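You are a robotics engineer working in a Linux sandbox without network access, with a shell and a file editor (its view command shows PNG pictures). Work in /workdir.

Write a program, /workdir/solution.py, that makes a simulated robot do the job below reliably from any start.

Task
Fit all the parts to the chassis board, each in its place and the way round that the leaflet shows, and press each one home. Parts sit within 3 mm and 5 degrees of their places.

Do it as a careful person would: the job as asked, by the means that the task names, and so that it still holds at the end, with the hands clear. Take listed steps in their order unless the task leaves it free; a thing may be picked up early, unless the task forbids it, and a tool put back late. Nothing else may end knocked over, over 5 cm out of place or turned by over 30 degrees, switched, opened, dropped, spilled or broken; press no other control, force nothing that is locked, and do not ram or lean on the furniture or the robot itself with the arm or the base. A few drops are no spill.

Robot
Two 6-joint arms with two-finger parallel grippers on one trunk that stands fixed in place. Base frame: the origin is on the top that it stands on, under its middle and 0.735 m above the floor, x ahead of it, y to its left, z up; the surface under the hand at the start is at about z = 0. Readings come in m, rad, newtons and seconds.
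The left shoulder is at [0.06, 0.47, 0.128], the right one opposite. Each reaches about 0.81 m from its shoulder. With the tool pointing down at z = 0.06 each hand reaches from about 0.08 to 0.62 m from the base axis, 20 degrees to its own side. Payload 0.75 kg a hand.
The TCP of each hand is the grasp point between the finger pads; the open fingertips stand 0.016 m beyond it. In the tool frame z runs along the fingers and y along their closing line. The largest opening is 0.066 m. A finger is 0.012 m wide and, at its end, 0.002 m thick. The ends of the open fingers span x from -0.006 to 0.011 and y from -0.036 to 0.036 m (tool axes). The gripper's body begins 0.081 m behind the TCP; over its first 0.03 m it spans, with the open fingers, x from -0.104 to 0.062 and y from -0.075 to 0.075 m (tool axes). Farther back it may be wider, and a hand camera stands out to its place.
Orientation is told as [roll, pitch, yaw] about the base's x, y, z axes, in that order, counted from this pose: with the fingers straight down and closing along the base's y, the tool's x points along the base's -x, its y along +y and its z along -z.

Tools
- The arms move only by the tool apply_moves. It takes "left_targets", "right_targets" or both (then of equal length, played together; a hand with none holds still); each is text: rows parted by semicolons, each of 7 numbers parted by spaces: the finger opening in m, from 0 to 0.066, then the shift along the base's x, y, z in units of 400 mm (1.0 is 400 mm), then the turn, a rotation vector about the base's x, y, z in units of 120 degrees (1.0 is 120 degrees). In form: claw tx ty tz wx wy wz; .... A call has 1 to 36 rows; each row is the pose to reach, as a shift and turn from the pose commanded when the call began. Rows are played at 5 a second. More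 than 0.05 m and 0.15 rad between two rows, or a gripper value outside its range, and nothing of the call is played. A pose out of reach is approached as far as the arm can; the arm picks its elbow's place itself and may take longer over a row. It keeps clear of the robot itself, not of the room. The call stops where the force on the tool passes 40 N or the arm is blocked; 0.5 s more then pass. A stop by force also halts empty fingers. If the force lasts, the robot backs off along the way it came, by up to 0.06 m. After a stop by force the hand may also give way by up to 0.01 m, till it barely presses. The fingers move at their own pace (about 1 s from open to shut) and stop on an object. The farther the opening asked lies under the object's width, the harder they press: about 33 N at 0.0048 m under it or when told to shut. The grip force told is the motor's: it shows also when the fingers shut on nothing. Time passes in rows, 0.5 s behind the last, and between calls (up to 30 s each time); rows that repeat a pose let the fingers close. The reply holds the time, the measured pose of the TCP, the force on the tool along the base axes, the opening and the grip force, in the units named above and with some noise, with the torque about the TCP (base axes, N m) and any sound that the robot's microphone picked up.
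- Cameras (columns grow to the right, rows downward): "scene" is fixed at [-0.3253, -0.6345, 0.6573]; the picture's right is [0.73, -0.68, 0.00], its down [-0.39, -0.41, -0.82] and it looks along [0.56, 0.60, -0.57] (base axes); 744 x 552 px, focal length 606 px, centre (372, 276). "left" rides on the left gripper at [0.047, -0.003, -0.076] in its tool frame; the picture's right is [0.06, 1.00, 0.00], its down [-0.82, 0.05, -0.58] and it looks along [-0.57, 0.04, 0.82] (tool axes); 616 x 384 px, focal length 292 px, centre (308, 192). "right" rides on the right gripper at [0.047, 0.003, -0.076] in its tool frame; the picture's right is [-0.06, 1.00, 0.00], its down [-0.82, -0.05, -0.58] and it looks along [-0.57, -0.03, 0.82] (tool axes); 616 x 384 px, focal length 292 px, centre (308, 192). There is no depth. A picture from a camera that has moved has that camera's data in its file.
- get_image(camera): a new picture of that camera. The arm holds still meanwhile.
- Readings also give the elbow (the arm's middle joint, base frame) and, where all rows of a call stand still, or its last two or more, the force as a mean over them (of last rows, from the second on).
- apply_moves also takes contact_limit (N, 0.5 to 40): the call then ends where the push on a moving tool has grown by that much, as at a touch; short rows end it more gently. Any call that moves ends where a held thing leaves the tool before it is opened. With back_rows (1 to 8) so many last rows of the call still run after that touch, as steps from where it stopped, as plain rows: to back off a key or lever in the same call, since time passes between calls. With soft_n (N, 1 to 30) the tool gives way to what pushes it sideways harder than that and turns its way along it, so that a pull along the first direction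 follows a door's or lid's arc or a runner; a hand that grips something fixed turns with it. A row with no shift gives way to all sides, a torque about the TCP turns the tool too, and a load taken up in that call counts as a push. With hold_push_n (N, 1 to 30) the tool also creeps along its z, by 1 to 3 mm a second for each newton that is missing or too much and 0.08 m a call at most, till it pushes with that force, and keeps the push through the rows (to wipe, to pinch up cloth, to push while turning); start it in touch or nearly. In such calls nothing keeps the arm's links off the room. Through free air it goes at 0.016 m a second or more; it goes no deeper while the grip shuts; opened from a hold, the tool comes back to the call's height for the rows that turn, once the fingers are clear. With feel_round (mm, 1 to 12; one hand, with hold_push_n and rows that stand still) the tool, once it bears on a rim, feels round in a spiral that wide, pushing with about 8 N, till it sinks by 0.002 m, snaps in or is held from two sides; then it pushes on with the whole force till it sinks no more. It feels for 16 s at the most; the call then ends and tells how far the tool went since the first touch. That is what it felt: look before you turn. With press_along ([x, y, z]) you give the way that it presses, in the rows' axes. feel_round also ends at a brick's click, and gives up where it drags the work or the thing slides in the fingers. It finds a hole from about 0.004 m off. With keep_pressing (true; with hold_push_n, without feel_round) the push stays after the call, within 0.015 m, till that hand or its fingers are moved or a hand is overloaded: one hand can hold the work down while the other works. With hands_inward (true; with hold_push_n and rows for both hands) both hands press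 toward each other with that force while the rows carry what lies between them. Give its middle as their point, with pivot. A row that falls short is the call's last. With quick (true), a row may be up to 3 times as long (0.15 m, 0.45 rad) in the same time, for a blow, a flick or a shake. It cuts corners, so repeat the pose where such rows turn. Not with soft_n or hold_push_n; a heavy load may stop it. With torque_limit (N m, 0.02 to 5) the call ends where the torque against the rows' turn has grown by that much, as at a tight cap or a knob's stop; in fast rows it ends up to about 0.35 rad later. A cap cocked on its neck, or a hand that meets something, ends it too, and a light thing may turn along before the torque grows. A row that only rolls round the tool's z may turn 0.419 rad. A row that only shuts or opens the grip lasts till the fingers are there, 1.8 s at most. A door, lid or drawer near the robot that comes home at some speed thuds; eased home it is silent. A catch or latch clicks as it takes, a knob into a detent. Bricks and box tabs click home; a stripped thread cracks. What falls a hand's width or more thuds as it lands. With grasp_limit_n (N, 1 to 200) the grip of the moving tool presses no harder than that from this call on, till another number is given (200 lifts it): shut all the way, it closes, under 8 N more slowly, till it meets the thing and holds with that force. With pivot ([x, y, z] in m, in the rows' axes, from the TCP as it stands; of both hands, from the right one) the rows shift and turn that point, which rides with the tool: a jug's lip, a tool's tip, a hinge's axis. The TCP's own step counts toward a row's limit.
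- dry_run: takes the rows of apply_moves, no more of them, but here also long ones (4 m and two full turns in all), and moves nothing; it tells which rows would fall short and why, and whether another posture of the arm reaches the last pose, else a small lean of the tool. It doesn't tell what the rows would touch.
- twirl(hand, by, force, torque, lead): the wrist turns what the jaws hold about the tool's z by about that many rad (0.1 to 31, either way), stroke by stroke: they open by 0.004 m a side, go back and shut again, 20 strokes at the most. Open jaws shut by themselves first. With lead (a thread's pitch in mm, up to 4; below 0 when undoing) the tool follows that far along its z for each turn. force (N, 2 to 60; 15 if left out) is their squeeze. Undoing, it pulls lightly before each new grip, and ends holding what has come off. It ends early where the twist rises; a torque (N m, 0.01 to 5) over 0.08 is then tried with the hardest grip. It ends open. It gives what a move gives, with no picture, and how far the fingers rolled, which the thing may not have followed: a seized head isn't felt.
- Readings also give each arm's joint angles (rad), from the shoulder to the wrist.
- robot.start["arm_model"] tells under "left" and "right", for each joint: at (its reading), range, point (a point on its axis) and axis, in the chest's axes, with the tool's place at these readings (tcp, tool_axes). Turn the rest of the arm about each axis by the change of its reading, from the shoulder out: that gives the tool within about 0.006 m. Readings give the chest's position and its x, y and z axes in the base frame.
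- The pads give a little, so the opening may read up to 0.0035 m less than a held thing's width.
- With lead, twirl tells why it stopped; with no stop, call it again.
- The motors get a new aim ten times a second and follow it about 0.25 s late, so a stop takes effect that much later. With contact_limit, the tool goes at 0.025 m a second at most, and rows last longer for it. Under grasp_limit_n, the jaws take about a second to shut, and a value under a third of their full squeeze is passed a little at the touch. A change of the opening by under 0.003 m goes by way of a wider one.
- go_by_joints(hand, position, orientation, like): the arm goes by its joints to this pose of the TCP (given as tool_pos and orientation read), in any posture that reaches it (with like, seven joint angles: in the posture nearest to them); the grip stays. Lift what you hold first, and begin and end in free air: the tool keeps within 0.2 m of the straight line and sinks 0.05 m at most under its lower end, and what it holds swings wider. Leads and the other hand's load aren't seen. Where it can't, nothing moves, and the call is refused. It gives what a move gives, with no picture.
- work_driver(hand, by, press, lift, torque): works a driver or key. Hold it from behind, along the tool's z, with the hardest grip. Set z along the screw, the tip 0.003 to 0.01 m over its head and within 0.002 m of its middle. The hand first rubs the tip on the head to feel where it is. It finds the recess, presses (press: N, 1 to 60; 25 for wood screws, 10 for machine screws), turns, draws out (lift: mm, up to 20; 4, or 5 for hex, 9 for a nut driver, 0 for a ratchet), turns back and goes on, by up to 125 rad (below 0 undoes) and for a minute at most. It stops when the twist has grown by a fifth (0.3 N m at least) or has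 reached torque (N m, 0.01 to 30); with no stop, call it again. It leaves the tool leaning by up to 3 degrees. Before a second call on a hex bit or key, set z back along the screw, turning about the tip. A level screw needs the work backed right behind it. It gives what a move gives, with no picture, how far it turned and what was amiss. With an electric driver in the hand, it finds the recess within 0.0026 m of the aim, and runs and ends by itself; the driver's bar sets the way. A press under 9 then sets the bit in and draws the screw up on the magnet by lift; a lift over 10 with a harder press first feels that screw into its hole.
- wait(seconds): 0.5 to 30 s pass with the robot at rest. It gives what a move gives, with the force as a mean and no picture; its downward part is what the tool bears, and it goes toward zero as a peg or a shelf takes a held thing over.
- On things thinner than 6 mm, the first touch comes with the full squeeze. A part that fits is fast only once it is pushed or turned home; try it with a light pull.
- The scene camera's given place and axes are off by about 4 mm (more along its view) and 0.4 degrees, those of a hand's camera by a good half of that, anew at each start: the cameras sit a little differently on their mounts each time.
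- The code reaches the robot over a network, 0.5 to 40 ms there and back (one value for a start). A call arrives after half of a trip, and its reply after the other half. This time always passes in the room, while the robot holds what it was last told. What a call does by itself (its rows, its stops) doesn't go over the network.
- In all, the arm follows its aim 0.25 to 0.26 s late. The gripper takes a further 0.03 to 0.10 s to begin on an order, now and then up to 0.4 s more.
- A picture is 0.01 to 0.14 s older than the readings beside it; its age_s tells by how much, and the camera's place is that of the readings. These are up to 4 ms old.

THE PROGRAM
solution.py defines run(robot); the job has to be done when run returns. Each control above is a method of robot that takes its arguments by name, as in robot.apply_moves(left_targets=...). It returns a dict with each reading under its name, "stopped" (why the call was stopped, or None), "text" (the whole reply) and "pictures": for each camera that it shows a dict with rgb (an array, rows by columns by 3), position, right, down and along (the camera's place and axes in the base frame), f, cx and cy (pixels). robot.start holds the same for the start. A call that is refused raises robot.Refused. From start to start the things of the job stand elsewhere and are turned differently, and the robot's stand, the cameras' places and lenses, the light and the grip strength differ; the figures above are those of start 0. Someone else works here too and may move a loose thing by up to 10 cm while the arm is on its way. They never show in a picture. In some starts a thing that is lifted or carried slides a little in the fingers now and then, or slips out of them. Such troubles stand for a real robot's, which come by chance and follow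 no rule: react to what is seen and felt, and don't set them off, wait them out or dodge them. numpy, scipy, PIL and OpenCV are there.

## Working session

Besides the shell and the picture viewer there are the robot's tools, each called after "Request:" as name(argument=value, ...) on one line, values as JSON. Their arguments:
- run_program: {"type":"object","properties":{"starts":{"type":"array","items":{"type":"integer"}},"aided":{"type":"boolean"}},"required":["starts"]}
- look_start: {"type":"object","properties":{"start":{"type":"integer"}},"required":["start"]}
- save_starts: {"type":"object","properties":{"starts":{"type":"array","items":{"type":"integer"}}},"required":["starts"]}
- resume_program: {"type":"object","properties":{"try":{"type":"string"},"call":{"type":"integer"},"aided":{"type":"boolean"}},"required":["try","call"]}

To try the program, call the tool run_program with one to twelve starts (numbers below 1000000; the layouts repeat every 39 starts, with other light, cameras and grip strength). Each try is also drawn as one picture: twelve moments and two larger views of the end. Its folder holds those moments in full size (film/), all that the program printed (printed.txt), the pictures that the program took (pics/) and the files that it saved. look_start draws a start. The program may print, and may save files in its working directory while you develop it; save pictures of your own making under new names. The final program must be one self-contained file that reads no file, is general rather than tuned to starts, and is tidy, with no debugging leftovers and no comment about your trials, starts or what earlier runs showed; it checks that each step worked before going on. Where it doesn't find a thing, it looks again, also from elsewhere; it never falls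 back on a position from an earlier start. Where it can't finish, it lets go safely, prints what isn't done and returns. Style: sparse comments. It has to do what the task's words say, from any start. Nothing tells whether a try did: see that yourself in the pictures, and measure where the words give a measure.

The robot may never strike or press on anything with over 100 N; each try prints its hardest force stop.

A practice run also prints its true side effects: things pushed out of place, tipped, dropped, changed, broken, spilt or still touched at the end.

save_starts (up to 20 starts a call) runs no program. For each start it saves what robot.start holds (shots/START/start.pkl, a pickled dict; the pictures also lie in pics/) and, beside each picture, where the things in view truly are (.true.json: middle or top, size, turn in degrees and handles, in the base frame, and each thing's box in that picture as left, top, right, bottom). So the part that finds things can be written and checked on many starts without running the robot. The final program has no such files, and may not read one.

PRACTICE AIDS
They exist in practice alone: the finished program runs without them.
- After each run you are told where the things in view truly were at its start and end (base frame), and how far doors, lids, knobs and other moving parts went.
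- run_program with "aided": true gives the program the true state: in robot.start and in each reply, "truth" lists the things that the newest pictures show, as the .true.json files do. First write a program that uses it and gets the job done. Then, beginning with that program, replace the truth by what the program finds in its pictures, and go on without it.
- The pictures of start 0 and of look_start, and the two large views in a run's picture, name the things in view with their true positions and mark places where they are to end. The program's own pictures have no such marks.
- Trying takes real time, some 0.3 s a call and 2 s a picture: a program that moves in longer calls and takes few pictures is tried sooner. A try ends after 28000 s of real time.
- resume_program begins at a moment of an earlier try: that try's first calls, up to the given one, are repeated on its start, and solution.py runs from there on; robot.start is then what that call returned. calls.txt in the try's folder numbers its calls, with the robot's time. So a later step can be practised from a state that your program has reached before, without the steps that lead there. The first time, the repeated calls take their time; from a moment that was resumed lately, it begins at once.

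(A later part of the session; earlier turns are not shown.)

Request:
run_program(starts=[0,5,8], aided=true)

```text
start 0: the program ran to its end; ended at 292 s after 148 calls; force stops 0; side effects: none; picture: runs/009_start0/film.png
truly, at the start (base frame, m): chassis board middle [0.302, -0.021, 0.027], turned -91.0 degrees; green module card middle [0.412, 0.258, 0.043], turned -91.0 degrees; red module card middle [0.325, -0.231, 0.043], turned -91.0 degrees; blue module card middle [0.249, 0.33, 0.043], turned -91.0 degrees; yellow module card middle [0.407, -0.232, 0.043], turned -91.0 degrees; flyback transformer middle [0.41, 0.421, 0.018], turned 111.0 degrees; silver heat sink middle [0.413, -0.429, 0.017], turned 39.0 degrees; yellow transformer middle [0.331, -0.45, 0.018], turned -67.0 degrees; gold heat sink middle [0.452, 0.14, 0.022], turned 156.0 degrees; tuner can middle [0.508, 0.329, 0.008], turned 158.0 degrees; large blue capacitor middle [0.111, -0.31, 0.013], turned 76.0 degrees; small brown capacitor middle [0.202, 0.404, 0.01], turned -44.0 degrees; delay line middle [0.185, 0.319, 0.016], turned -86.0 degrees; mains choke middle [0.26, -0.457, 0.008], turned 134.0 degrees; fuse carrier middle [0.259, 0.379, 0.022], turned 159.0 degrees; blue relay middle [0.485, -0.308, 0.008], turned -67.0 degrees
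truly, at the end (base frame, m): chassis board middle [0.302, -0.021, 0.027], turned -91.0 degrees; green module card middle [0.412, 0.258, 0.043], turned -91.0 degrees; red module card middle [0.325, -0.231, 0.043], turned -91.0 degrees; blue module card middle [0.249, 0.33, 0.043], turned -91.0 degrees; yellow module card middle [0.407, -0.232, 0.043], turned -91.0 degrees; flyback transformer middle [0.41, 0.421, 0.018], turned 111.0 degrees; silver heat sink middle [0.413, -0.429, 0.017], turned 39.0 degrees; yellow transformer middle [0.331, -0.45, 0.018], turned -67.0 degrees; gold heat sink middle [0.452, 0.14, 0.022], turned 156.0 degrees; tuner can middle [0.508, 0.329, 0.008], turned 158.0 degrees; large blue capacitor middle [0.111, -0.31, 0.013], turned 76.0 degrees; small brown capacitor middle [0.202, 0.404, 0.01], turned -44.0 degrees; delay line middle [0.185, 0.319, 0.016], turned -86.0 degrees; long chip middle [0.2, -0.451, 0.007], turned 74.0 degrees; mains choke middle [0.26, -0.457, 0.008], turned 134.0 degrees; fuse carrier middle [0.259, 0.379, 0.022], turned 159.0 degrees
2. -12. -12. -12. -12. -12.] q [ -4.5   -3.43  -2.01 -15.   -20.2    5.59] F [ 2.3 -1.9 -0.7]
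[139] left inc t 281.6 cmd [-14. -14. -14. -14. -14. -14.] q [ -7.48  -4.62  -1.91 -16.05 -20.96   3.69] F [ 1.3 -1.2 -2. ]
[140] left inc t 282.6 cmd [-15. -15. -15. -15. -15. -15.] q [-11.93  -7.9   -3.82 -14.13 -25.45  -1.35] F [ 1.3 -3.  -0.3]
[141] left inc t 283.5 cmd [-16. -16. -16. -16. -16. -16.] q [-13.59  -8.84  -2.7  -14.13 -27.5   -3.16] F [ 1.2 -0.9 -1.5]
[142]    reply {'stopped': "stopped in row 1 (left hand): the force on the tool changed by as much as was asked; the commanded pose now lies on the row's line, as far along as the tool got"}
[142] left cl t 284.5 cmd [30. 30. 30. 30. 30. 30.] q [-13.05  -8.87  -3.28 -13.12 -26.93  -2.72] F [ 0.4 -1.2  2.1]
t: 284.5
left_tool_pos: [0.2957, 0.0749, 0.1492]
left_orientation: [0.073, -0.005, -1.075]
left_ft_force: [0.4, -1.2, 2.1]
left_moment: [0.08, 0.01, 0.0]
left_width: 0.0659
left_gripper_force: 0.1
left_joint angles: [1.065, 0.36, 0.0, 1.342, -0.073, 1.435, 0.0]
left_elbow: [0.138, 0.329, 0.3879]
right_tool_pos: [0.2922, -0.4584, 0.2286]
right_orientation: [0.002, 0.014, -0.035]
right_ft_force: [-0.6, 0.2, -0.5]
right_moment: [0.03, 0.05, 0.05]
right_width: 0.0659
right_gripper_force: 0.1
right_joint angles: [0.047, -0.408, 0.0, 1.976, 0.003, 1.59, 0.08]
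right_elbow: [-0.0051, -0.4729, 0.427]
left joints allow a turn about the tool's z of: [2.967, -2.967]
chest position: [0.0, -0.0001, 0.1281]
chest axes: [[1.0, 0.0, 0.0], [0.0, 1.0, 0.0], [0.0, 0.0, 1.0]]
stopped in row 1 (left hand): the force on the tool changed by as much as was asked; the commanded pose now lies on the row's line, as far along as the tool got
[143] left hold t 285.4 cmd [-13.05   8.72   6.9  -13.79 -26.12  -2.65] q [-13.05  -8.87  -3.28 -13.12 -26.93  -2.72] F [ 0.6 -1.4  0.4]
[144] left wait t 287.9 cmd [-13.05   8.72   6.9  -13.79 -26.12  -2.65] q [-13.24  -9.    -2.75 -13.12 -27.32  -2.94] F [ 0.9 -1.   0. ]
[145] left step t 288.8 cmd [40. 40. 40. 40. 40. 40.] q [33.1  13.54 20.54 31.08 39.93 30.21] F [-0.1 -1.3  1.5]
[146] left wait t 289.8 cmd [40. 40. 40. 40. 40. 40.] q [32.98 14.12 22.7  35.38 41.94 31.03] F [-0.3  0.2  1.3]
[147] left step t 290.8 cmd [-40. -40. -40. -40. -40. -40.] q [-41.35 -33.66 -50.42 -38.89 -34.16 -37.78] F [ 0.8 -0.2 -1.9]
[148] left wait t 291.8 cmd [-40. -40. -40. -40. -40. -40.] q [-41.7  -34.32 -53.6  -38.78 -33.31 -38.1 ] F [-0.1 -0.2 -3.3]
real 295 in calls 276, calls 148 pics 22 sim 292

start 5: the program ran to its end; ended at 286 s after 146 calls; force stops 0; side effects: none; picture: runs/009_start5/film.png
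truly, at the start (base frame, m): chassis board middle [0.362, 0.121, 0.027], turned -1.0 degrees; green module card middle [0.462, 0.36, 0.043], turned -90.0 degrees; red module card middle [0.38, -0.13, 0.043], turned -90.0 degrees; blue module card middle [0.298, 0.43, 0.043], turned -90.0 degrees; yellow module card middle [0.462, -0.13, 0.043], turned -90.0 degrees; flyback transformer middle [0.379, 0.36, 0.047], turned -90.0 degrees; silver heat sink middle [0.283, -0.036, 0.02], turned 53.0 degrees; yellow transformer middle [0.521, -0.39, 0.017], turned 13.0 degrees; gold heat sink middle [0.332, 0.522, 0.009], turned 37.0 degrees; tuner can middle [0.56, 0.384, 0.023], turned -14.0 degrees; large blue capacitor middle [0.328, -0.065, 0.024], turned 180.0 degrees; delay line middle [0.228, 0.434, 0.016], turned -171.0 degrees; long chip middle [0.246, -0.098, 0.018], turned 101.0 degrees; mains choke middle [0.24, -0.161, 0.019], turned 88.0 degrees; fuse carrier middle [0.544, 0.313, 0.011], turned 26.0 degrees; blue relay middle [0.372, -0.363, 0.008], turned -40.0 degrees
truly, at the end (base frame, m): chassis board middle [0.362, 0.121, 0.027], turned -1.0 degrees; red module card middle [0.38, -0.13, 0.043], turned -90.0 degrees; blue module card middle [0.298, 0.43, 0.043], turned -90.0 degrees; yellow module card middle [0.462, -0.13, 0.043], turned -90.0 degrees; flyback transformer middle [0.379, 0.36, 0.047], turned -90.0 degrees; yellow transformer middle [0.521, -0.39, 0.017], turned 13.0 degrees; gold heat sink middle [0.332, 0.522, 0.009], turned 37.0 degrees; tuner can middle [0.56, 0.384, 0.023], turned -14.0 degrees; large blue capacitor middle [0.328, -0.065, 0.024], turned 180.0 degrees; delay line middle [0.228, 0.434, 0.016], turned -171.0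 degrees; fuse carrier middle [0.544, 0.313, 0.011], turned 26.0 degrees; blue relay middle [0.372, -0.363, 0.008], turned -40.0 degrees; white thermistor middle [0.452, -0.03, 0.018], turned -67.0 degrees; short chip middle [0.285, 0.503, 0.007], turned 3.0 degrees; grey work board middle [0.37, 0.08, 0.006], turned -90.0 degrees; parts foam middle [0.38, -0.2, 0.017], turned -90.0 degrees
-12. -12. -12. -12. -12. -12.] q [ -9.58  -2.11   5.69  -5.26 -21.25  -7.58] F [ 1.3  0.3 -2.1]
[137] left inc t 275.4 cmd [-14. -14. -14. -14. -14. -14.] q [-10.35 -10.51   6.58  -9.1  -32.04  -7.89] F [ 1.8 -2.2 -0.3]
[138] left inc t 276.3 cmd [-15. -15. -15. -15. -15. -15.] q [-11.78  -9.64   3.9   -9.12 -30.24  -9.33] F [ 0.  -0.5 -1.5]
[139] left inc t 277.2 cmd [-16. -16. -16. -16. -16. -16.] q [-15.3  -10.4    1.04  -9.18 -26.65 -12.87] F [-0.3  0.9 -1.2]
[140]    reply {'stopped': "stopped in row 1 (left hand): the force on the tool changed by as much as was asked; the commanded pose now lies on the row's line, as far along as the tool got"}
[140] left cl t 278.2 cmd [30. 30. 30. 30. 30. 30.] q [-15.35  -9.7   -0.71  -9.18 -25.59 -12.93] F [ 0.9 -1.8 -0.1]
t: 278.2
left_tool_pos: [0.2974, 0.0818, 0.1503]
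left_orientation: [-0.007, 0.017, -0.946]
left_ft_force: [0.9, -1.8, -0.1]
left_moment: [0.03, 0.06, 0.0]
left_width: 0.066
left_gripper_force: 0.0
left_joint angles: [1.019, 0.358, 0.0, 1.342, 0.009, 1.461, 0.07]
left_elbow: [0.1439, 0.333, 0.388]
right_tool_pos: [0.3008, -0.4576, 0.2292]
right_orientation: [-0.019, -0.045, 0.101]
right_ft_force: [0.1, -0.3, 0.6]
right_moment: [-0.02, 0.06, 0.0]
right_width: 0.066
right_gripper_force: 0.1
right_joint angles: [0.066, -0.421, 0.0, 1.983, -0.017, 1.534, -0.033]
right_elbow: [-0.0079, -0.4749, 0.426]
left joints allow a turn about the tool's z of: [3.142, -2.967]
chest position: [0.0, -0.0, 0.1283]
chest axes: [[1.0, 0.0, 0.0], [0.0, 1.0, 0.0], [0.0, 0.0, 1.0]]
stopped in row 1 (left hand): the force on the tool changed by as much as was asked; the commanded pose now lies on the row's line, as far along as the tool got
[141] left hold t 279.1 cmd [-15.35   7.84   9.43  -9.27 -24.87 -12.92] q [-15.35  -9.66  -0.45  -9.18 -25.91 -12.92] F [ 0.7 -0.8  1. ]
[142] left wait t 281.6 cmd [-15.35   7.84   9.43  -9.27 -24.87 -12.92] q [-15.23  -9.96   0.02  -9.17 -26.07 -12.81] F [ 0.4 -1.   0.6]
[143] left step t 282.6 cmd [40. 40. 40. 40. 40. 40.] q [38.26  9.36 27.92 36.31 35.15 34.05] F [-0.9  0.   0.5]
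[144] left wait t 283.6 cmd [40. 40. 40. 40. 40. 40.] q [37.44  8.63 34.88 38.38 32.93 35.03] F [0.6 0.3 2.8]
[145] left step t 284.5 cmd [-40. -40. -40. -40. -40. -40.] q [-41.02 -44.56 -40.57 -31.23 -36.7  -39.65] F [-0.5 -1.  -1.1]
[146] left wait t 285.6 cmd [-40. -40. -40. -40. -40. -40.] q [-41.12 -45.05 -41.97 -31.9  -38.86 -38.59] F [ 0.5 -0.7 -2.3]
real 296 in calls 276, calls 146 pics 22 sim 286

start 8: the program ran to its end; ended at 314 s after 157 calls; force stops 0; side effects: none; picture: runs/009_start8/film.png
truly, at the start (base frame, m): chassis board middle [0.355, 0.08, 0.027], turned -90.0 degrees; green module card middle [0.462, 0.36, 0.043], turned -90.0 degrees; red module card middle [0.38, -0.13, 0.043], turned -90.0 degrees; blue module card middle [0.298, 0.43, 0.043], turned -90.0 degrees; yellow module card middle [0.462, -0.13, 0.043], turned -90.0 degrees; flyback transformer middle [0.325, 0.537, 0.018], turned 122.0 degrees; silver heat sink middle [0.491, -0.02, 0.02], turned 94.0 degrees; yellow transformer middle [0.234, -0.338, 0.018], turned -166.0 degrees; gold heat sink middle [0.354, 0.496, 0.014], turned -82.0 degrees; tuner can middle [0.501, 0.128, 0.034], turned -4.0 degrees; large blue capacitor middle [0.476, -0.36, 0.013], turned 164.0 degrees; small brown capacitor middle [0.233, 0.332, 0.021], turned -88.0 degrees; delay line middle [0.242, 0.399, 0.02], turned -115.0 degrees; long chip middle [0.298, -0.13, 0.025], turned -90.0 degrees; mains choke middle [0.171, -0.282, 0.012], turned 15.0 degrees; fuse carrier middle [0.507, 0.182, 0.022], turned -7.0 degrees
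truly, at the end (base frame, m): chassis board middle [0.355, 0.08, 0.027], turned -90.0 degrees; green module card middle [0.462, 0.36, 0.043], turned -90.0 degrees; red module card middle [0.38, -0.13, 0.043], turned -90.0 degrees; blue module card middle [0.298, 0.43, 0.043], turned -90.0 degrees; flyback transformer middle [0.325, 0.537, 0.018], turned 122.0 degrees; yellow transformer middle [0.234, -0.338, 0.018], turned -166.0 degrees; gold heat sink middle [0.354, 0.496, 0.014], turned -82.0 degrees; tuner can middle [0.501, 0.128, 0.034], turned -4.0 degrees; large blue capacitor middle [0.476, -0.36, 0.013], turned 164.0 degrees; small brown capacitor middle [0.233, 0.332, 0.021], turned -88.0 degrees; delay line middle [0.242, 0.399, 0.02], turned -115.0 degrees; long chip middle [0.298, -0.13, 0.025], turned -90.0 degrees; mains choke middle [0.171, -0.282, 0.012], turned 15.0 degrees; fuse carrier middle [0.507, 0.182, 0.022], turned -7.0 degrees; blue relay middle [0.565, -0.215, 0.008], turned -120.0 degrees; white thermistor middle [0.235, -0.21, 0.02], turned -36.0 degrees
 -12. -12. -12. -12. -12.] q [ -8.85   2.46   1.15  -6.12 -17.47  -9.65] F [ 0.1  0.  -2.3]
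[148] left inc t 303.7 cmd [-14. -14. -14. -14. -14. -14.] q [-10.75   2.09  -3.57  -8.07 -14.5  -11.44] F [ 0.   1.  -2.7]
[149] left inc t 304.6 cmd [-15. -15. -15. -15. -15. -15.] q [-13.94  -1.48  -5.    -8.85 -20.76 -15.16] F [ 1.1 -1.1 -1.3]
[150] left inc t 305.6 cmd [-16. -16. -16. -16. -16. -16.] q [-14.65  -4.24  -3.93 -10.75 -26.12 -15.26] F [ 0.7 -0.8 -1.3]
[151]    reply {'stopped': "stopped in row 1 (left hand): the force on the tool changed by as much as was asked; the commanded pose now lies on the row's line, as far along as the tool got"}
[151] left cl t 306.6 cmd [30. 30. 30. 30. 30. 30.] q [-14.5   -3.63  -5.15 -12.8  -23.53 -14.97] F [-0.4 -0.9  0.4]
t: 306.6
left_tool_pos: [0.2913, 0.0699, 0.1529]
left_orientation: [-0.063, -0.026, -0.998]
left_ft_force: [-0.4, -0.9, 0.4]
left_moment: [0.02, -0.02, 0.01]
left_width: 0.066
left_gripper_force: 0.0
left_joint angles: [1.019, 0.349, 0.0, 1.346, 0.063, 1.419, 0.012]
left_elbow: [0.1431, 0.3348, 0.3891]
right_tool_pos: [0.2905, -0.4666, 0.2279]
right_orientation: [-0.052, 0.0, 0.01]
right_ft_force: [1.0, -0.1, 0.1]
right_moment: [-0.02, 0.0, -0.02]
right_width: 0.066
right_gripper_force: 0.1
right_joint angles: [0.059, -0.424, 0.0, 1.99, -0.052, 1.58, 0.049]
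right_elbow: [-0.009, -0.474, 0.4258]
left joints allow a turn about the tool's z of: [2.967, -2.967]
chest position: [0.0001, -0.0001, 0.128]
chest axes: [[1.0, 0.0, 0.0], [0.0, 1.0, 0.0], [0.0, 0.0, 1.0]]
stopped in row 1 (left hand): the force on the tool changed by as much as was asked; the commanded pose now lies on the row's line, as far along as the tool got
[152] left hold t 307.5 cmd [-14.5   13.85   5.1  -12.41 -22.57 -15.01] q [-14.5   -3.63  -5.15 -12.8  -23.53 -14.97] F [0.8 0.1 0.3]
[153] left wait t 310.0 cmd [-14.5   13.85   5.1  -12.41 -22.57 -15.01] q [-14.5   -3.63  -5.15 -12.8  -23.53 -14.97] F [-0.4 -1.2  0.7]
[154] left step t 310.9 cmd [40. 40. 40. 40. 40. 40.] q [37.11  8.23 24.97 36.7  33.05 32.36] F [ 0.3 -0.4  2.1]
[155] left wait t 312.0 cmd [40. 40. 40. 40. 40. 40.] q [37.93  8.49 28.83 36.9  32.95 33.15] F [-0.4 -0.4  1.7]
[156] left step t 313.0 cmd [-40. -40. -40. -40. -40. -40.] q [-37.87 -38.72 -45.65 -38.68 -34.39 -34.32] F [-0.2  0.5 -2. ]
[157] left wait t 314.0 cmd [-40. -40. -40. -40. -40. -40.] q [-38.53 -39.73 -49.16 -37.12 -35.07 -37.14] F [-0.1  0.1 -2.7]
real 313 in calls 295, calls 157 pics 22 sim 314
```

```bash
cd /workdir; ls src dev; wc -l src/*.py
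```

```text
dev:
ba1.py
ba2.py
ba3.py
ba4.py
ba5.py
ba6.py
base0.py
cal.py
carve.py
crops.py
explore_base.py
fit8.py
holes.py
kin.py
lib.py
mos.py
ov.py
prep.py
room.py
servo.py
shape.py
show.py
t1.py
wrap.py
x1.py

src:
10_geometry.py
15_colours.py
20_solids.py
25_parts.py
27_room.py
30_views.py
35_search.py
40_furniture.py
50_arm.py
60_bench.py
  149 src/10_geometry.py
   51 src/15_colours.py
  139 src/20_solids.py
   77 src/25_parts.py
   50 src/27_room.py
  131 src/30_views.py
  143 src/35_search.py
   59 src/40_furniture.py
  163 src/50_arm.py
  160 src/60_bench.py
 1122 total
```

```bash
cd /workdir; cat src/10_geometry.py src/15_colours.py src/20_solids.py
```

```text
"""Fits the eighteen parts of a television chassis with two arms and their hand cameras.

The arms calibrate themselves on the printed board. Parts are found by fitting solid models to
several pictures, passed between the hands until one can set them in, pressed home and checked.
"""
import copy
import itertools
from functools import cached_property, lru_cache

import cv2
import numpy as np
from scipy import ndimage
from scipy.sparse.csgraph import dijkstra
from scipy.spatial import ConvexHull, cKDTree
from scipy.spatial.transform import Rotation

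MM = 0.001
EYE = np.eye(3)
UP = EYE[2]


# ---------------------------------------------------------------- poses and kinematics

def pose(R=EYE, p=(0, 0, 0)):
    R, p = np.asarray(R), np.asarray(p)
    T = np.zeros(np.broadcast_shapes(R.shape[:-2], p.shape[:-1]) + (4, 4))
    T[..., :3, :3], T[..., :3, 3], T[..., 3, 3] = R, p, 1
    return T


def shift(p):
    return pose(EYE, p)


def inv(T):
    R = np.swapaxes(T[..., :3, :3], -1, -2)
    return pose(R, -(R @ T[..., :3, 3:])[..., 0])


def apply(T, points):
    return points @ np.swapaxes(T[..., :3, :3], -1, -2) + T[..., None, :3, 3]


def at(T, point):
    return T[..., :3, :3] @ point + T[..., :3, 3]


def norm(v):
    return np.sqrt(dot(v, v))


def dot(a, b):
    return np.einsum('...i,...i->...', a, b)


def unit(v):
    v = np.asarray(v, float)
    return v / (norm(v)[..., None] + 1e-12)


def turn(axis, angle):
    R = np.zeros(np.shape(angle) + (3, 3))
    i, j = (axis + 1) % 3, (axis + 2) % 3
    R[..., axis, axis] = 1
    R[..., i, i] = R[..., j, j] = np.cos(angle)
    R[..., j, i] = np.sin(angle)
    R[..., i, j] = -R[..., j, i]
    return R


def rotation(vector):
    return Rotation.from_rotvec(vector).as_matrix()


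def exp6(v):
    return pose(rotation(v[..., 3:]), v[..., :3])


def log6(T):
    return np.concatenate([T[..., :3, 3], Rotation.from_matrix(T[..., :3, :3]).as_rotvec()], -1)


def angle_between(A, B):
    trace = (A[..., :3, :3] * B[..., :3, :3]).sum((-1, -2))
    return np.arccos(np.clip((trace - 1) / 2, -1, 1))


def about(point, T):
    return shift(point) @ T @ shift(-np.asarray(point))


def sphere_points(n):
    k = np.arange(n) + 0.5
    z, a = 1 - 2 * k / n, np.pi * (1 + 5 ** 0.5) * k
    return np.c_[np.sqrt(1 - z * z) * np.cos(a), np.sqrt(1 - z * z) * np.sin(a), z]


def facing(direction, roll):
    x, y, z = np.moveaxis(direction, -1, 0)
    return turn(2, np.arctan2(y, x)) @ turn(1, np.arccos(np.clip(z, -1, 1))) @ turn(2, roll)


DOWN = np.diag([-1.0, 1, -1])
LINK_TO_TOOL = turn(1, np.pi / 2)
UPPER_ARM, FOREARM, HAND_LENGTH = np.array([0.05955, 0, 0.3]), 0.3, 0.1998
JOINT_LOW = np.array([-3.0, -1.75, -1.09, -2.95, 0.3, -2.98])
JOINT_HIGH = np.array([3.0, 1.19, 1.47, 2.95, 2.13, 2.98])
LINK_MASSES = (0.79, 0.32, 0.41, 0.115, 0.70)


def chain(q):
    """Joint axes, points on them and the tool's pose, all seen from the shoulder."""
    waist = turn(2, q[..., 0])
    upper = waist @ turn(1, q[..., 1])
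    fore = upper @ turn(1, q[..., 2]) @ turn(0, q[..., 3])
    hand = fore @ turn(1, q[..., 4]) @ turn(0, q[..., 5])
    elbow = upper @ UPPER_ARM
    wrist = elbow + FOREARM * fore[..., 0]
    axes = [waist[..., 2], waist[..., 1], waist[..., 1], fore[..., 0], fore[..., 1], hand[..., 0]]
    points = [0 * elbow, 0 * elbow, elbow, elbow, wrist, wrist]
    tool = pose(hand @ LINK_TO_TOOL, wrist + HAND_LENGTH * hand[..., 0])
    return np.stack(axes, -2), np.stack(points, -2), tool


def solve_joints(T):
    wrist = T[..., :3, 3] - HAND_LENGTH * T[..., :3, 2]
    d, upper = norm(wrist), norm(UPPER_ARM)
    waist, rise = np.arctan2(wrist[..., 1], wrist[..., 0]), np.arcsin(wrist[..., 2] / d)
    above = np.arccos(np.clip((upper ** 2 + d * d - FOREARM ** 2) / (2 * upper * d), -1, 1))
    below = np.arccos(np.clip((FOREARM ** 2 + d * d - upper ** 2) / (2 * FOREARM * d), -1, 1))
    shoulder = np.arctan2(UPPER_ARM[2], UPPER_ARM[0]) - rise - above
    M = np.swapaxes(turn(2, waist) @ turn(1, below - rise), -1, -2) @ T[..., :3, :3] @ LINK_TO_TOOL.T
    return np.stack([waist, shoulder, below - rise - shoulder, np.arctan2(M[..., 1, 0], -M[..., 2, 0]),
                     np.arccos(np.clip(M[..., 0, 0], -1, 1)), np.arctan2(M[..., 0, 1], M[..., 0, 2])], -1)


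def joint_room(q):
    return np.minimum(q - JOINT_LOW, JOINT_HIGH - q).min(-1)


def gravity_torque(q):
    axes, points, tool = chain(q)
    elbow, wrist = points[2], points[4]
    centres = [0.68 * elbow, elbow + 0.35 * (wrist - elbow), elbow + 0.84 * (wrist - elbow),
               wrist + 0.047 * tool[:3, 2], wrist + 0.115 * tool[:3, 2] - 0.024 * tool[:3, 0]]
    torque = np.zeros(6)
    for link, (mass, centre) in enumerate(zip(LINK_MASSES, centres), 2):
        torque[:link] += dot(axes, np.cross(centre - points, -9.81 * mass * UP))[:link]
    return torque


# ---------------------------------------------------------------- colours

# Mean tint (log brightness, red against blue, green), then the spread of brightness, saturation and hue.
TINTS = {
    'unknown': (4.2, 0.25, 0.0, 0.9, 0.4, 0.3),
    'wood': (4.45, 0.56, 0.08, 0.36, 0.06, 0.025),
    'mat': (4.65, 0.12, -0.02, 0.38, 0.045, 0.02),
    'ply': (3.7, 0.82, 0.17, 0.42, 0.22, 0.05),
    'foam': (5.0, 0.33, -0.24, 0.34, 0.05, 0.025),
    'pocket': (4.2, 0.3, -0.15, 0.36, 0.07, 0.06),
    'pcb': (4.9, 0.95, 0.22, 0.3, 0.15, 0.05),
    'silk': (5.1, 0.6, 0.15, 0.3, 0.2, 0.05),
    'hole': (4.2, 0.4, 0.05, 0.5, 0.2, 0.05),
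    'rail': (4.0, 0.03, -0.02, 0.45, 0.11, 0.045),
    'paper': (4.9, 0.29, 0.03, 0.45, 0.12, 0.025),
    'robot': (3.4, 0.3, -0.03, 0.48, 0.11, 0.07),
    'black': (3.7, 0.24, -0.04, 0.38, 0.11, 0.07),
    'cream': (4.95, 0.3, 0.02, 0.38, 0.12, 0.045),
    'red': (4.1, 1.35, -0.87, 0.4, 0.4, 0.08),
    'green': (4.2, -0.25, 1.2, 0.38, 0.4, 0.2),
    'blue': (4.0, -0.62, -0.34, 0.35, 0.23, 0.13),
    'azure': (4.4, -0.88, -0.07, 0.32, 0.2, 0.1),
    'yellow': (4.3, 1.65, 1.05, 0.38, 0.55, 0.14),
    'gold': (4.3, 1.25, 0.6, 0.48, 0.3, 0.08),
    'silver': (4.5, 0.21, -0.01, 0.5, 0.09, 0.03),
    'mirror': (4.6, 0.28, -0.01, 0.42, 0.13, 0.06),
    'brass': (4.5, 0.7, 0.17, 0.38, 0.15, 0.08),
    'copper': (3.9, 1.41, 0.04, 0.48, 0.27, 0.12),
    'brown': (4.0, 0.96, -0.11, 0.33, 0.19, 0.07),
    'teal': (4.5, -0.79, 0.97, 0.32, 0.3, 0.07),
    'pin': (4.6, 0.25, 0.0, 0.45, 0.15, 0.045),
    'legs': (4.0, 0.34, 0.01, 0.42, 0.17, 0.06),
}
MATERIALS = list(TINTS)
SHINY = [MATERIALS.index(m) for m in ('silver', 'mirror', 'pin', 'legs', 'brass')]
SHEEN = {'silk': 1, 'hole': -1}
TINT_TABLE = np.array(list(TINTS.values()), np.float32)


def tint(rgb):
    r, g, b = np.moveaxis(np.log(np.maximum(rgb, 0) + 6), -1, 0)
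    return np.stack([(r + g + b) / 3, r - b, 2 * g - r - b], -1)


def likelihood(tints, material):
    mean, spread = TINT_TABLE[material, :3], TINT_TABLE[material, 3:]
    c, s = unit(mean[1:])
    d = (tints - mean) @ (np.float32([[1, 0, 0], [0, c, -s], [0, s, c]]) / spread)
    return (1 + dot(d, d) / 7) ** -5 / spread.prod()


# ---------------------------------------------------------------- solid models

class Solid:
    """A convex body; its corners and the radius of its edges are given in mm."""

    def __init__(self, material, corners, radius=0.0):
        self.material, self.radius = MATERIALS.index(material), radius * MM
        self.corners = np.array(corners, float) * MM
        self.planes = np.unique(ConvexHull(self.corners).equations.round(7) + 0.0, axis=0)
        self.on_face = abs(self.planes[:, :3] @ self.corners.T + self.planes[:, 3:]) < 1e-6
        self.flat = np.ptp(self.corners, axis=0).min() < 0.35 * MM

    def distance(self, points):
        return (self.planes[:, :3] @ points.T + self.planes[:, 3:]).max(0)

    def hit(self, origins, rays):
        normals = self.planes[:, :3]
        slope = normals @ np.atleast_2d(rays).T + 1e-12
        t = -(normals @ np.atleast_2d(origins).T + self.planes[:, 3:]) / slope
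        enter, leave = np.where(slope < 0, t, 0).max(0), np.where(slope > 0, t, np.inf).min(0)
        return np.where(enter < leave, enter, np.inf)

    def edge_samples(self, step):
        for i, j in np.argwhere(np.triu(self.on_face @ self.on_face.T.astype(int), 1) >= 2):
            a, b = self.corners[self.on_face[i] & self.on_face[j]][[0, -1]]
            n = int(norm(b - a) / step) + 1
            for k in range(n):
                yield (a + (b - a) * (k + 0.5) / n, (b - a) / n, self.planes[i, :3], self.planes[j, :3],
                       self.radius)

    def face_samples(self, step):
        for plane, on_face in zip(self.planes, self.on_face):
            corners = self.corners[on_face]
            axes = facing(plane[:3], 0.0)[:, :2]
            flat = (corners - corners[0]) @ axes
            counts = (np.ptp(flat, axis=0) / step).astype(int) + 1
            cell = np.ptp(flat, axis=0) / counts
            points = corners[0] + (flat.min(0) + (np.argwhere(np.ones(counts)) + 0.5) * cell) @ axes.T
            for point in points[self.distance(points) < 1e-6]:
                yield point, plane[:3] * cell.prod(), self.material


def span(extent):
    return (-extent, extent) if np.isscalar(extent) else extent


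def box(material, x, y, z, radius=0.0):
    return Solid(material, list(itertools.product(span(x), span(y), span(z))), radius)


def cylinder(material, axis, centre, r, extent, radius=0.0):
    sides = 8 if r < 1.5 else 16 if r < 6 else 32
    ring = [(centre[0] + r * np.cos(a), centre[1] + r * np.sin(a)) for a in np.arange(sides) * 2 * np.pi / sides]
    return Solid(material, [np.insert(p, axis, end) for p in ring for end in span(extent)], radius)


class Model:
    def __init__(self, solids, step=1.5 * MM):
        self.solids, self.step = solids, step
        self.corners = np.concatenate([s.corners for s in solids])
        self.low, self.high = self.corners.min(0), self.corners.max(0)
        self.centre = (self.low + self.high) / 2
        self.radius = norm(self.corners - self.centre).max()
        self.flat = np.array([s.flat for s in solids])
        self.sheen = np.array([SHEEN.get(MATERIALS[s.material], 0) for s in solids])

    def distance(self, points):
        return np.min([s.distance(points) for s in self.solids], 0)

    def in_sight(self, points, eye):
        free, limit = np.ones(len(points), bool), 1 - 0.3 * MM / norm(points - eye)
        for solid in self.solids:
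            if not solid.flat:
                free &= solid.hit(eye, points - eye) > limit
        return free

    @cached_property
    def edges(self):
        rows = [(*row, k) for k, s in enumerate(self.solids) for row in s.edge_samples(self.step)]
        point, along, n1, n2, radius, owner = map(np.array, zip(*rows))
        covered = [self.distance(point + (a - 0.5 * b) * 0.04 * MM) < 0 for a, b in ((n1, n2), (n2, n1))]
        n1, n2 = np.where(covered[0][:, None], n2, n1), np.where(covered[1][:, None], n1, n2)
        joint = covered[0] | covered[1]
        sharp = dot(n1, n2) < 0.6
        keep = ~(covered[0] & covered[1]) & ~(joint & np.array([s.flat for s in self.solids])[owner])
        return [a[keep] for a in (point, along, n1, n2, radius * sharp, sharp, joint, owner)]

    @cached_property
    def faces(self):
        point, area, material = map(np.array, zip(*[r for s in self.solids for r in s.face_samples(1.6 * self.step)]))
        keep = self.distance(point + unit(area) * 0.04 * MM) > 0
        return point[keep], area[keep], material[keep]

    @lru_cache(None)
    def cloud(self, spacing):
        """Points all over the surface, those on corners and edges by preference."""
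        points = np.r_[self.corners, self.edges[0], self.faces[0]]
        keep, tree = np.ones(len(points), bool), cKDTree(points)
        for k, point in enumerate(points):
            if keep[k]:
                keep[[j for j in tree.query_ball_point(point, spacing) if j > k]] = False
        return points[keep]

    def visible_edges(self, eye):
        """Points on the edges seen from eye, the piece of edge each stands for and its distinctness."""
        point, along, n1, n2, radius, sharp, joint, owner = self.edges
        front1, front2 = dot(n1, eye - point) > 0, dot(n2, eye - point) > 0
        outline = front1 != front2
        k = np.flatnonzero(outline | (front1 & (sharp | joint)))
        k = k[self.in_sight(point[k], eye)]
        both = n1[k] + n2[k]
        side = unit(np.cross(along[k], eye - point[k]))
        way = np.sign(dot(side, np.where(self.sheen[owner[k], None], both * (1, 1, 0), both)))[:, None]
        outward = np.where(outline[k, None], side * way, unit(both))
        return (point[k] + radius[k, None] * (outward - both), along[k] * way,
                np.where((outline | joint)[k] | self.flat[owner[k]], 1, 0.5), owner[k])

    def visible_faces(self, eye):
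        point, area, material = self.faces
        shown = dot(area, unit(eye - point))
        k = np.flatnonzero(shown > 0)
        k = k[self.in_sight(point[k], eye)]
        return point[k], shown[k], material[k]


def clearance(points, things, cap=0.025):
    """For each cloud of points, its distance from the nearest of the things, up to cap."""
    flat = points.reshape(-1, 3)
    gaps, columns = np.full(len(flat), cap), flat.T.copy()
    for model, T in things:
        middle, reach = at(T, model.centre), abs(T[:3, :3]) @ (model.high - model.centre) + cap
        near = np.flatnonzero(columns[2] < middle[2] + reach[2])
        for axis in (1, 0, 2):
            near = near[abs(columns[axis, near] - middle[axis]) < reach[axis]]
        if len(near):
            gaps[near] = np.minimum(gaps[near], model.distance(apply(inv(T), flat[near])))
    return gaps.reshape(points.shape[:-1]).min(-1)
```

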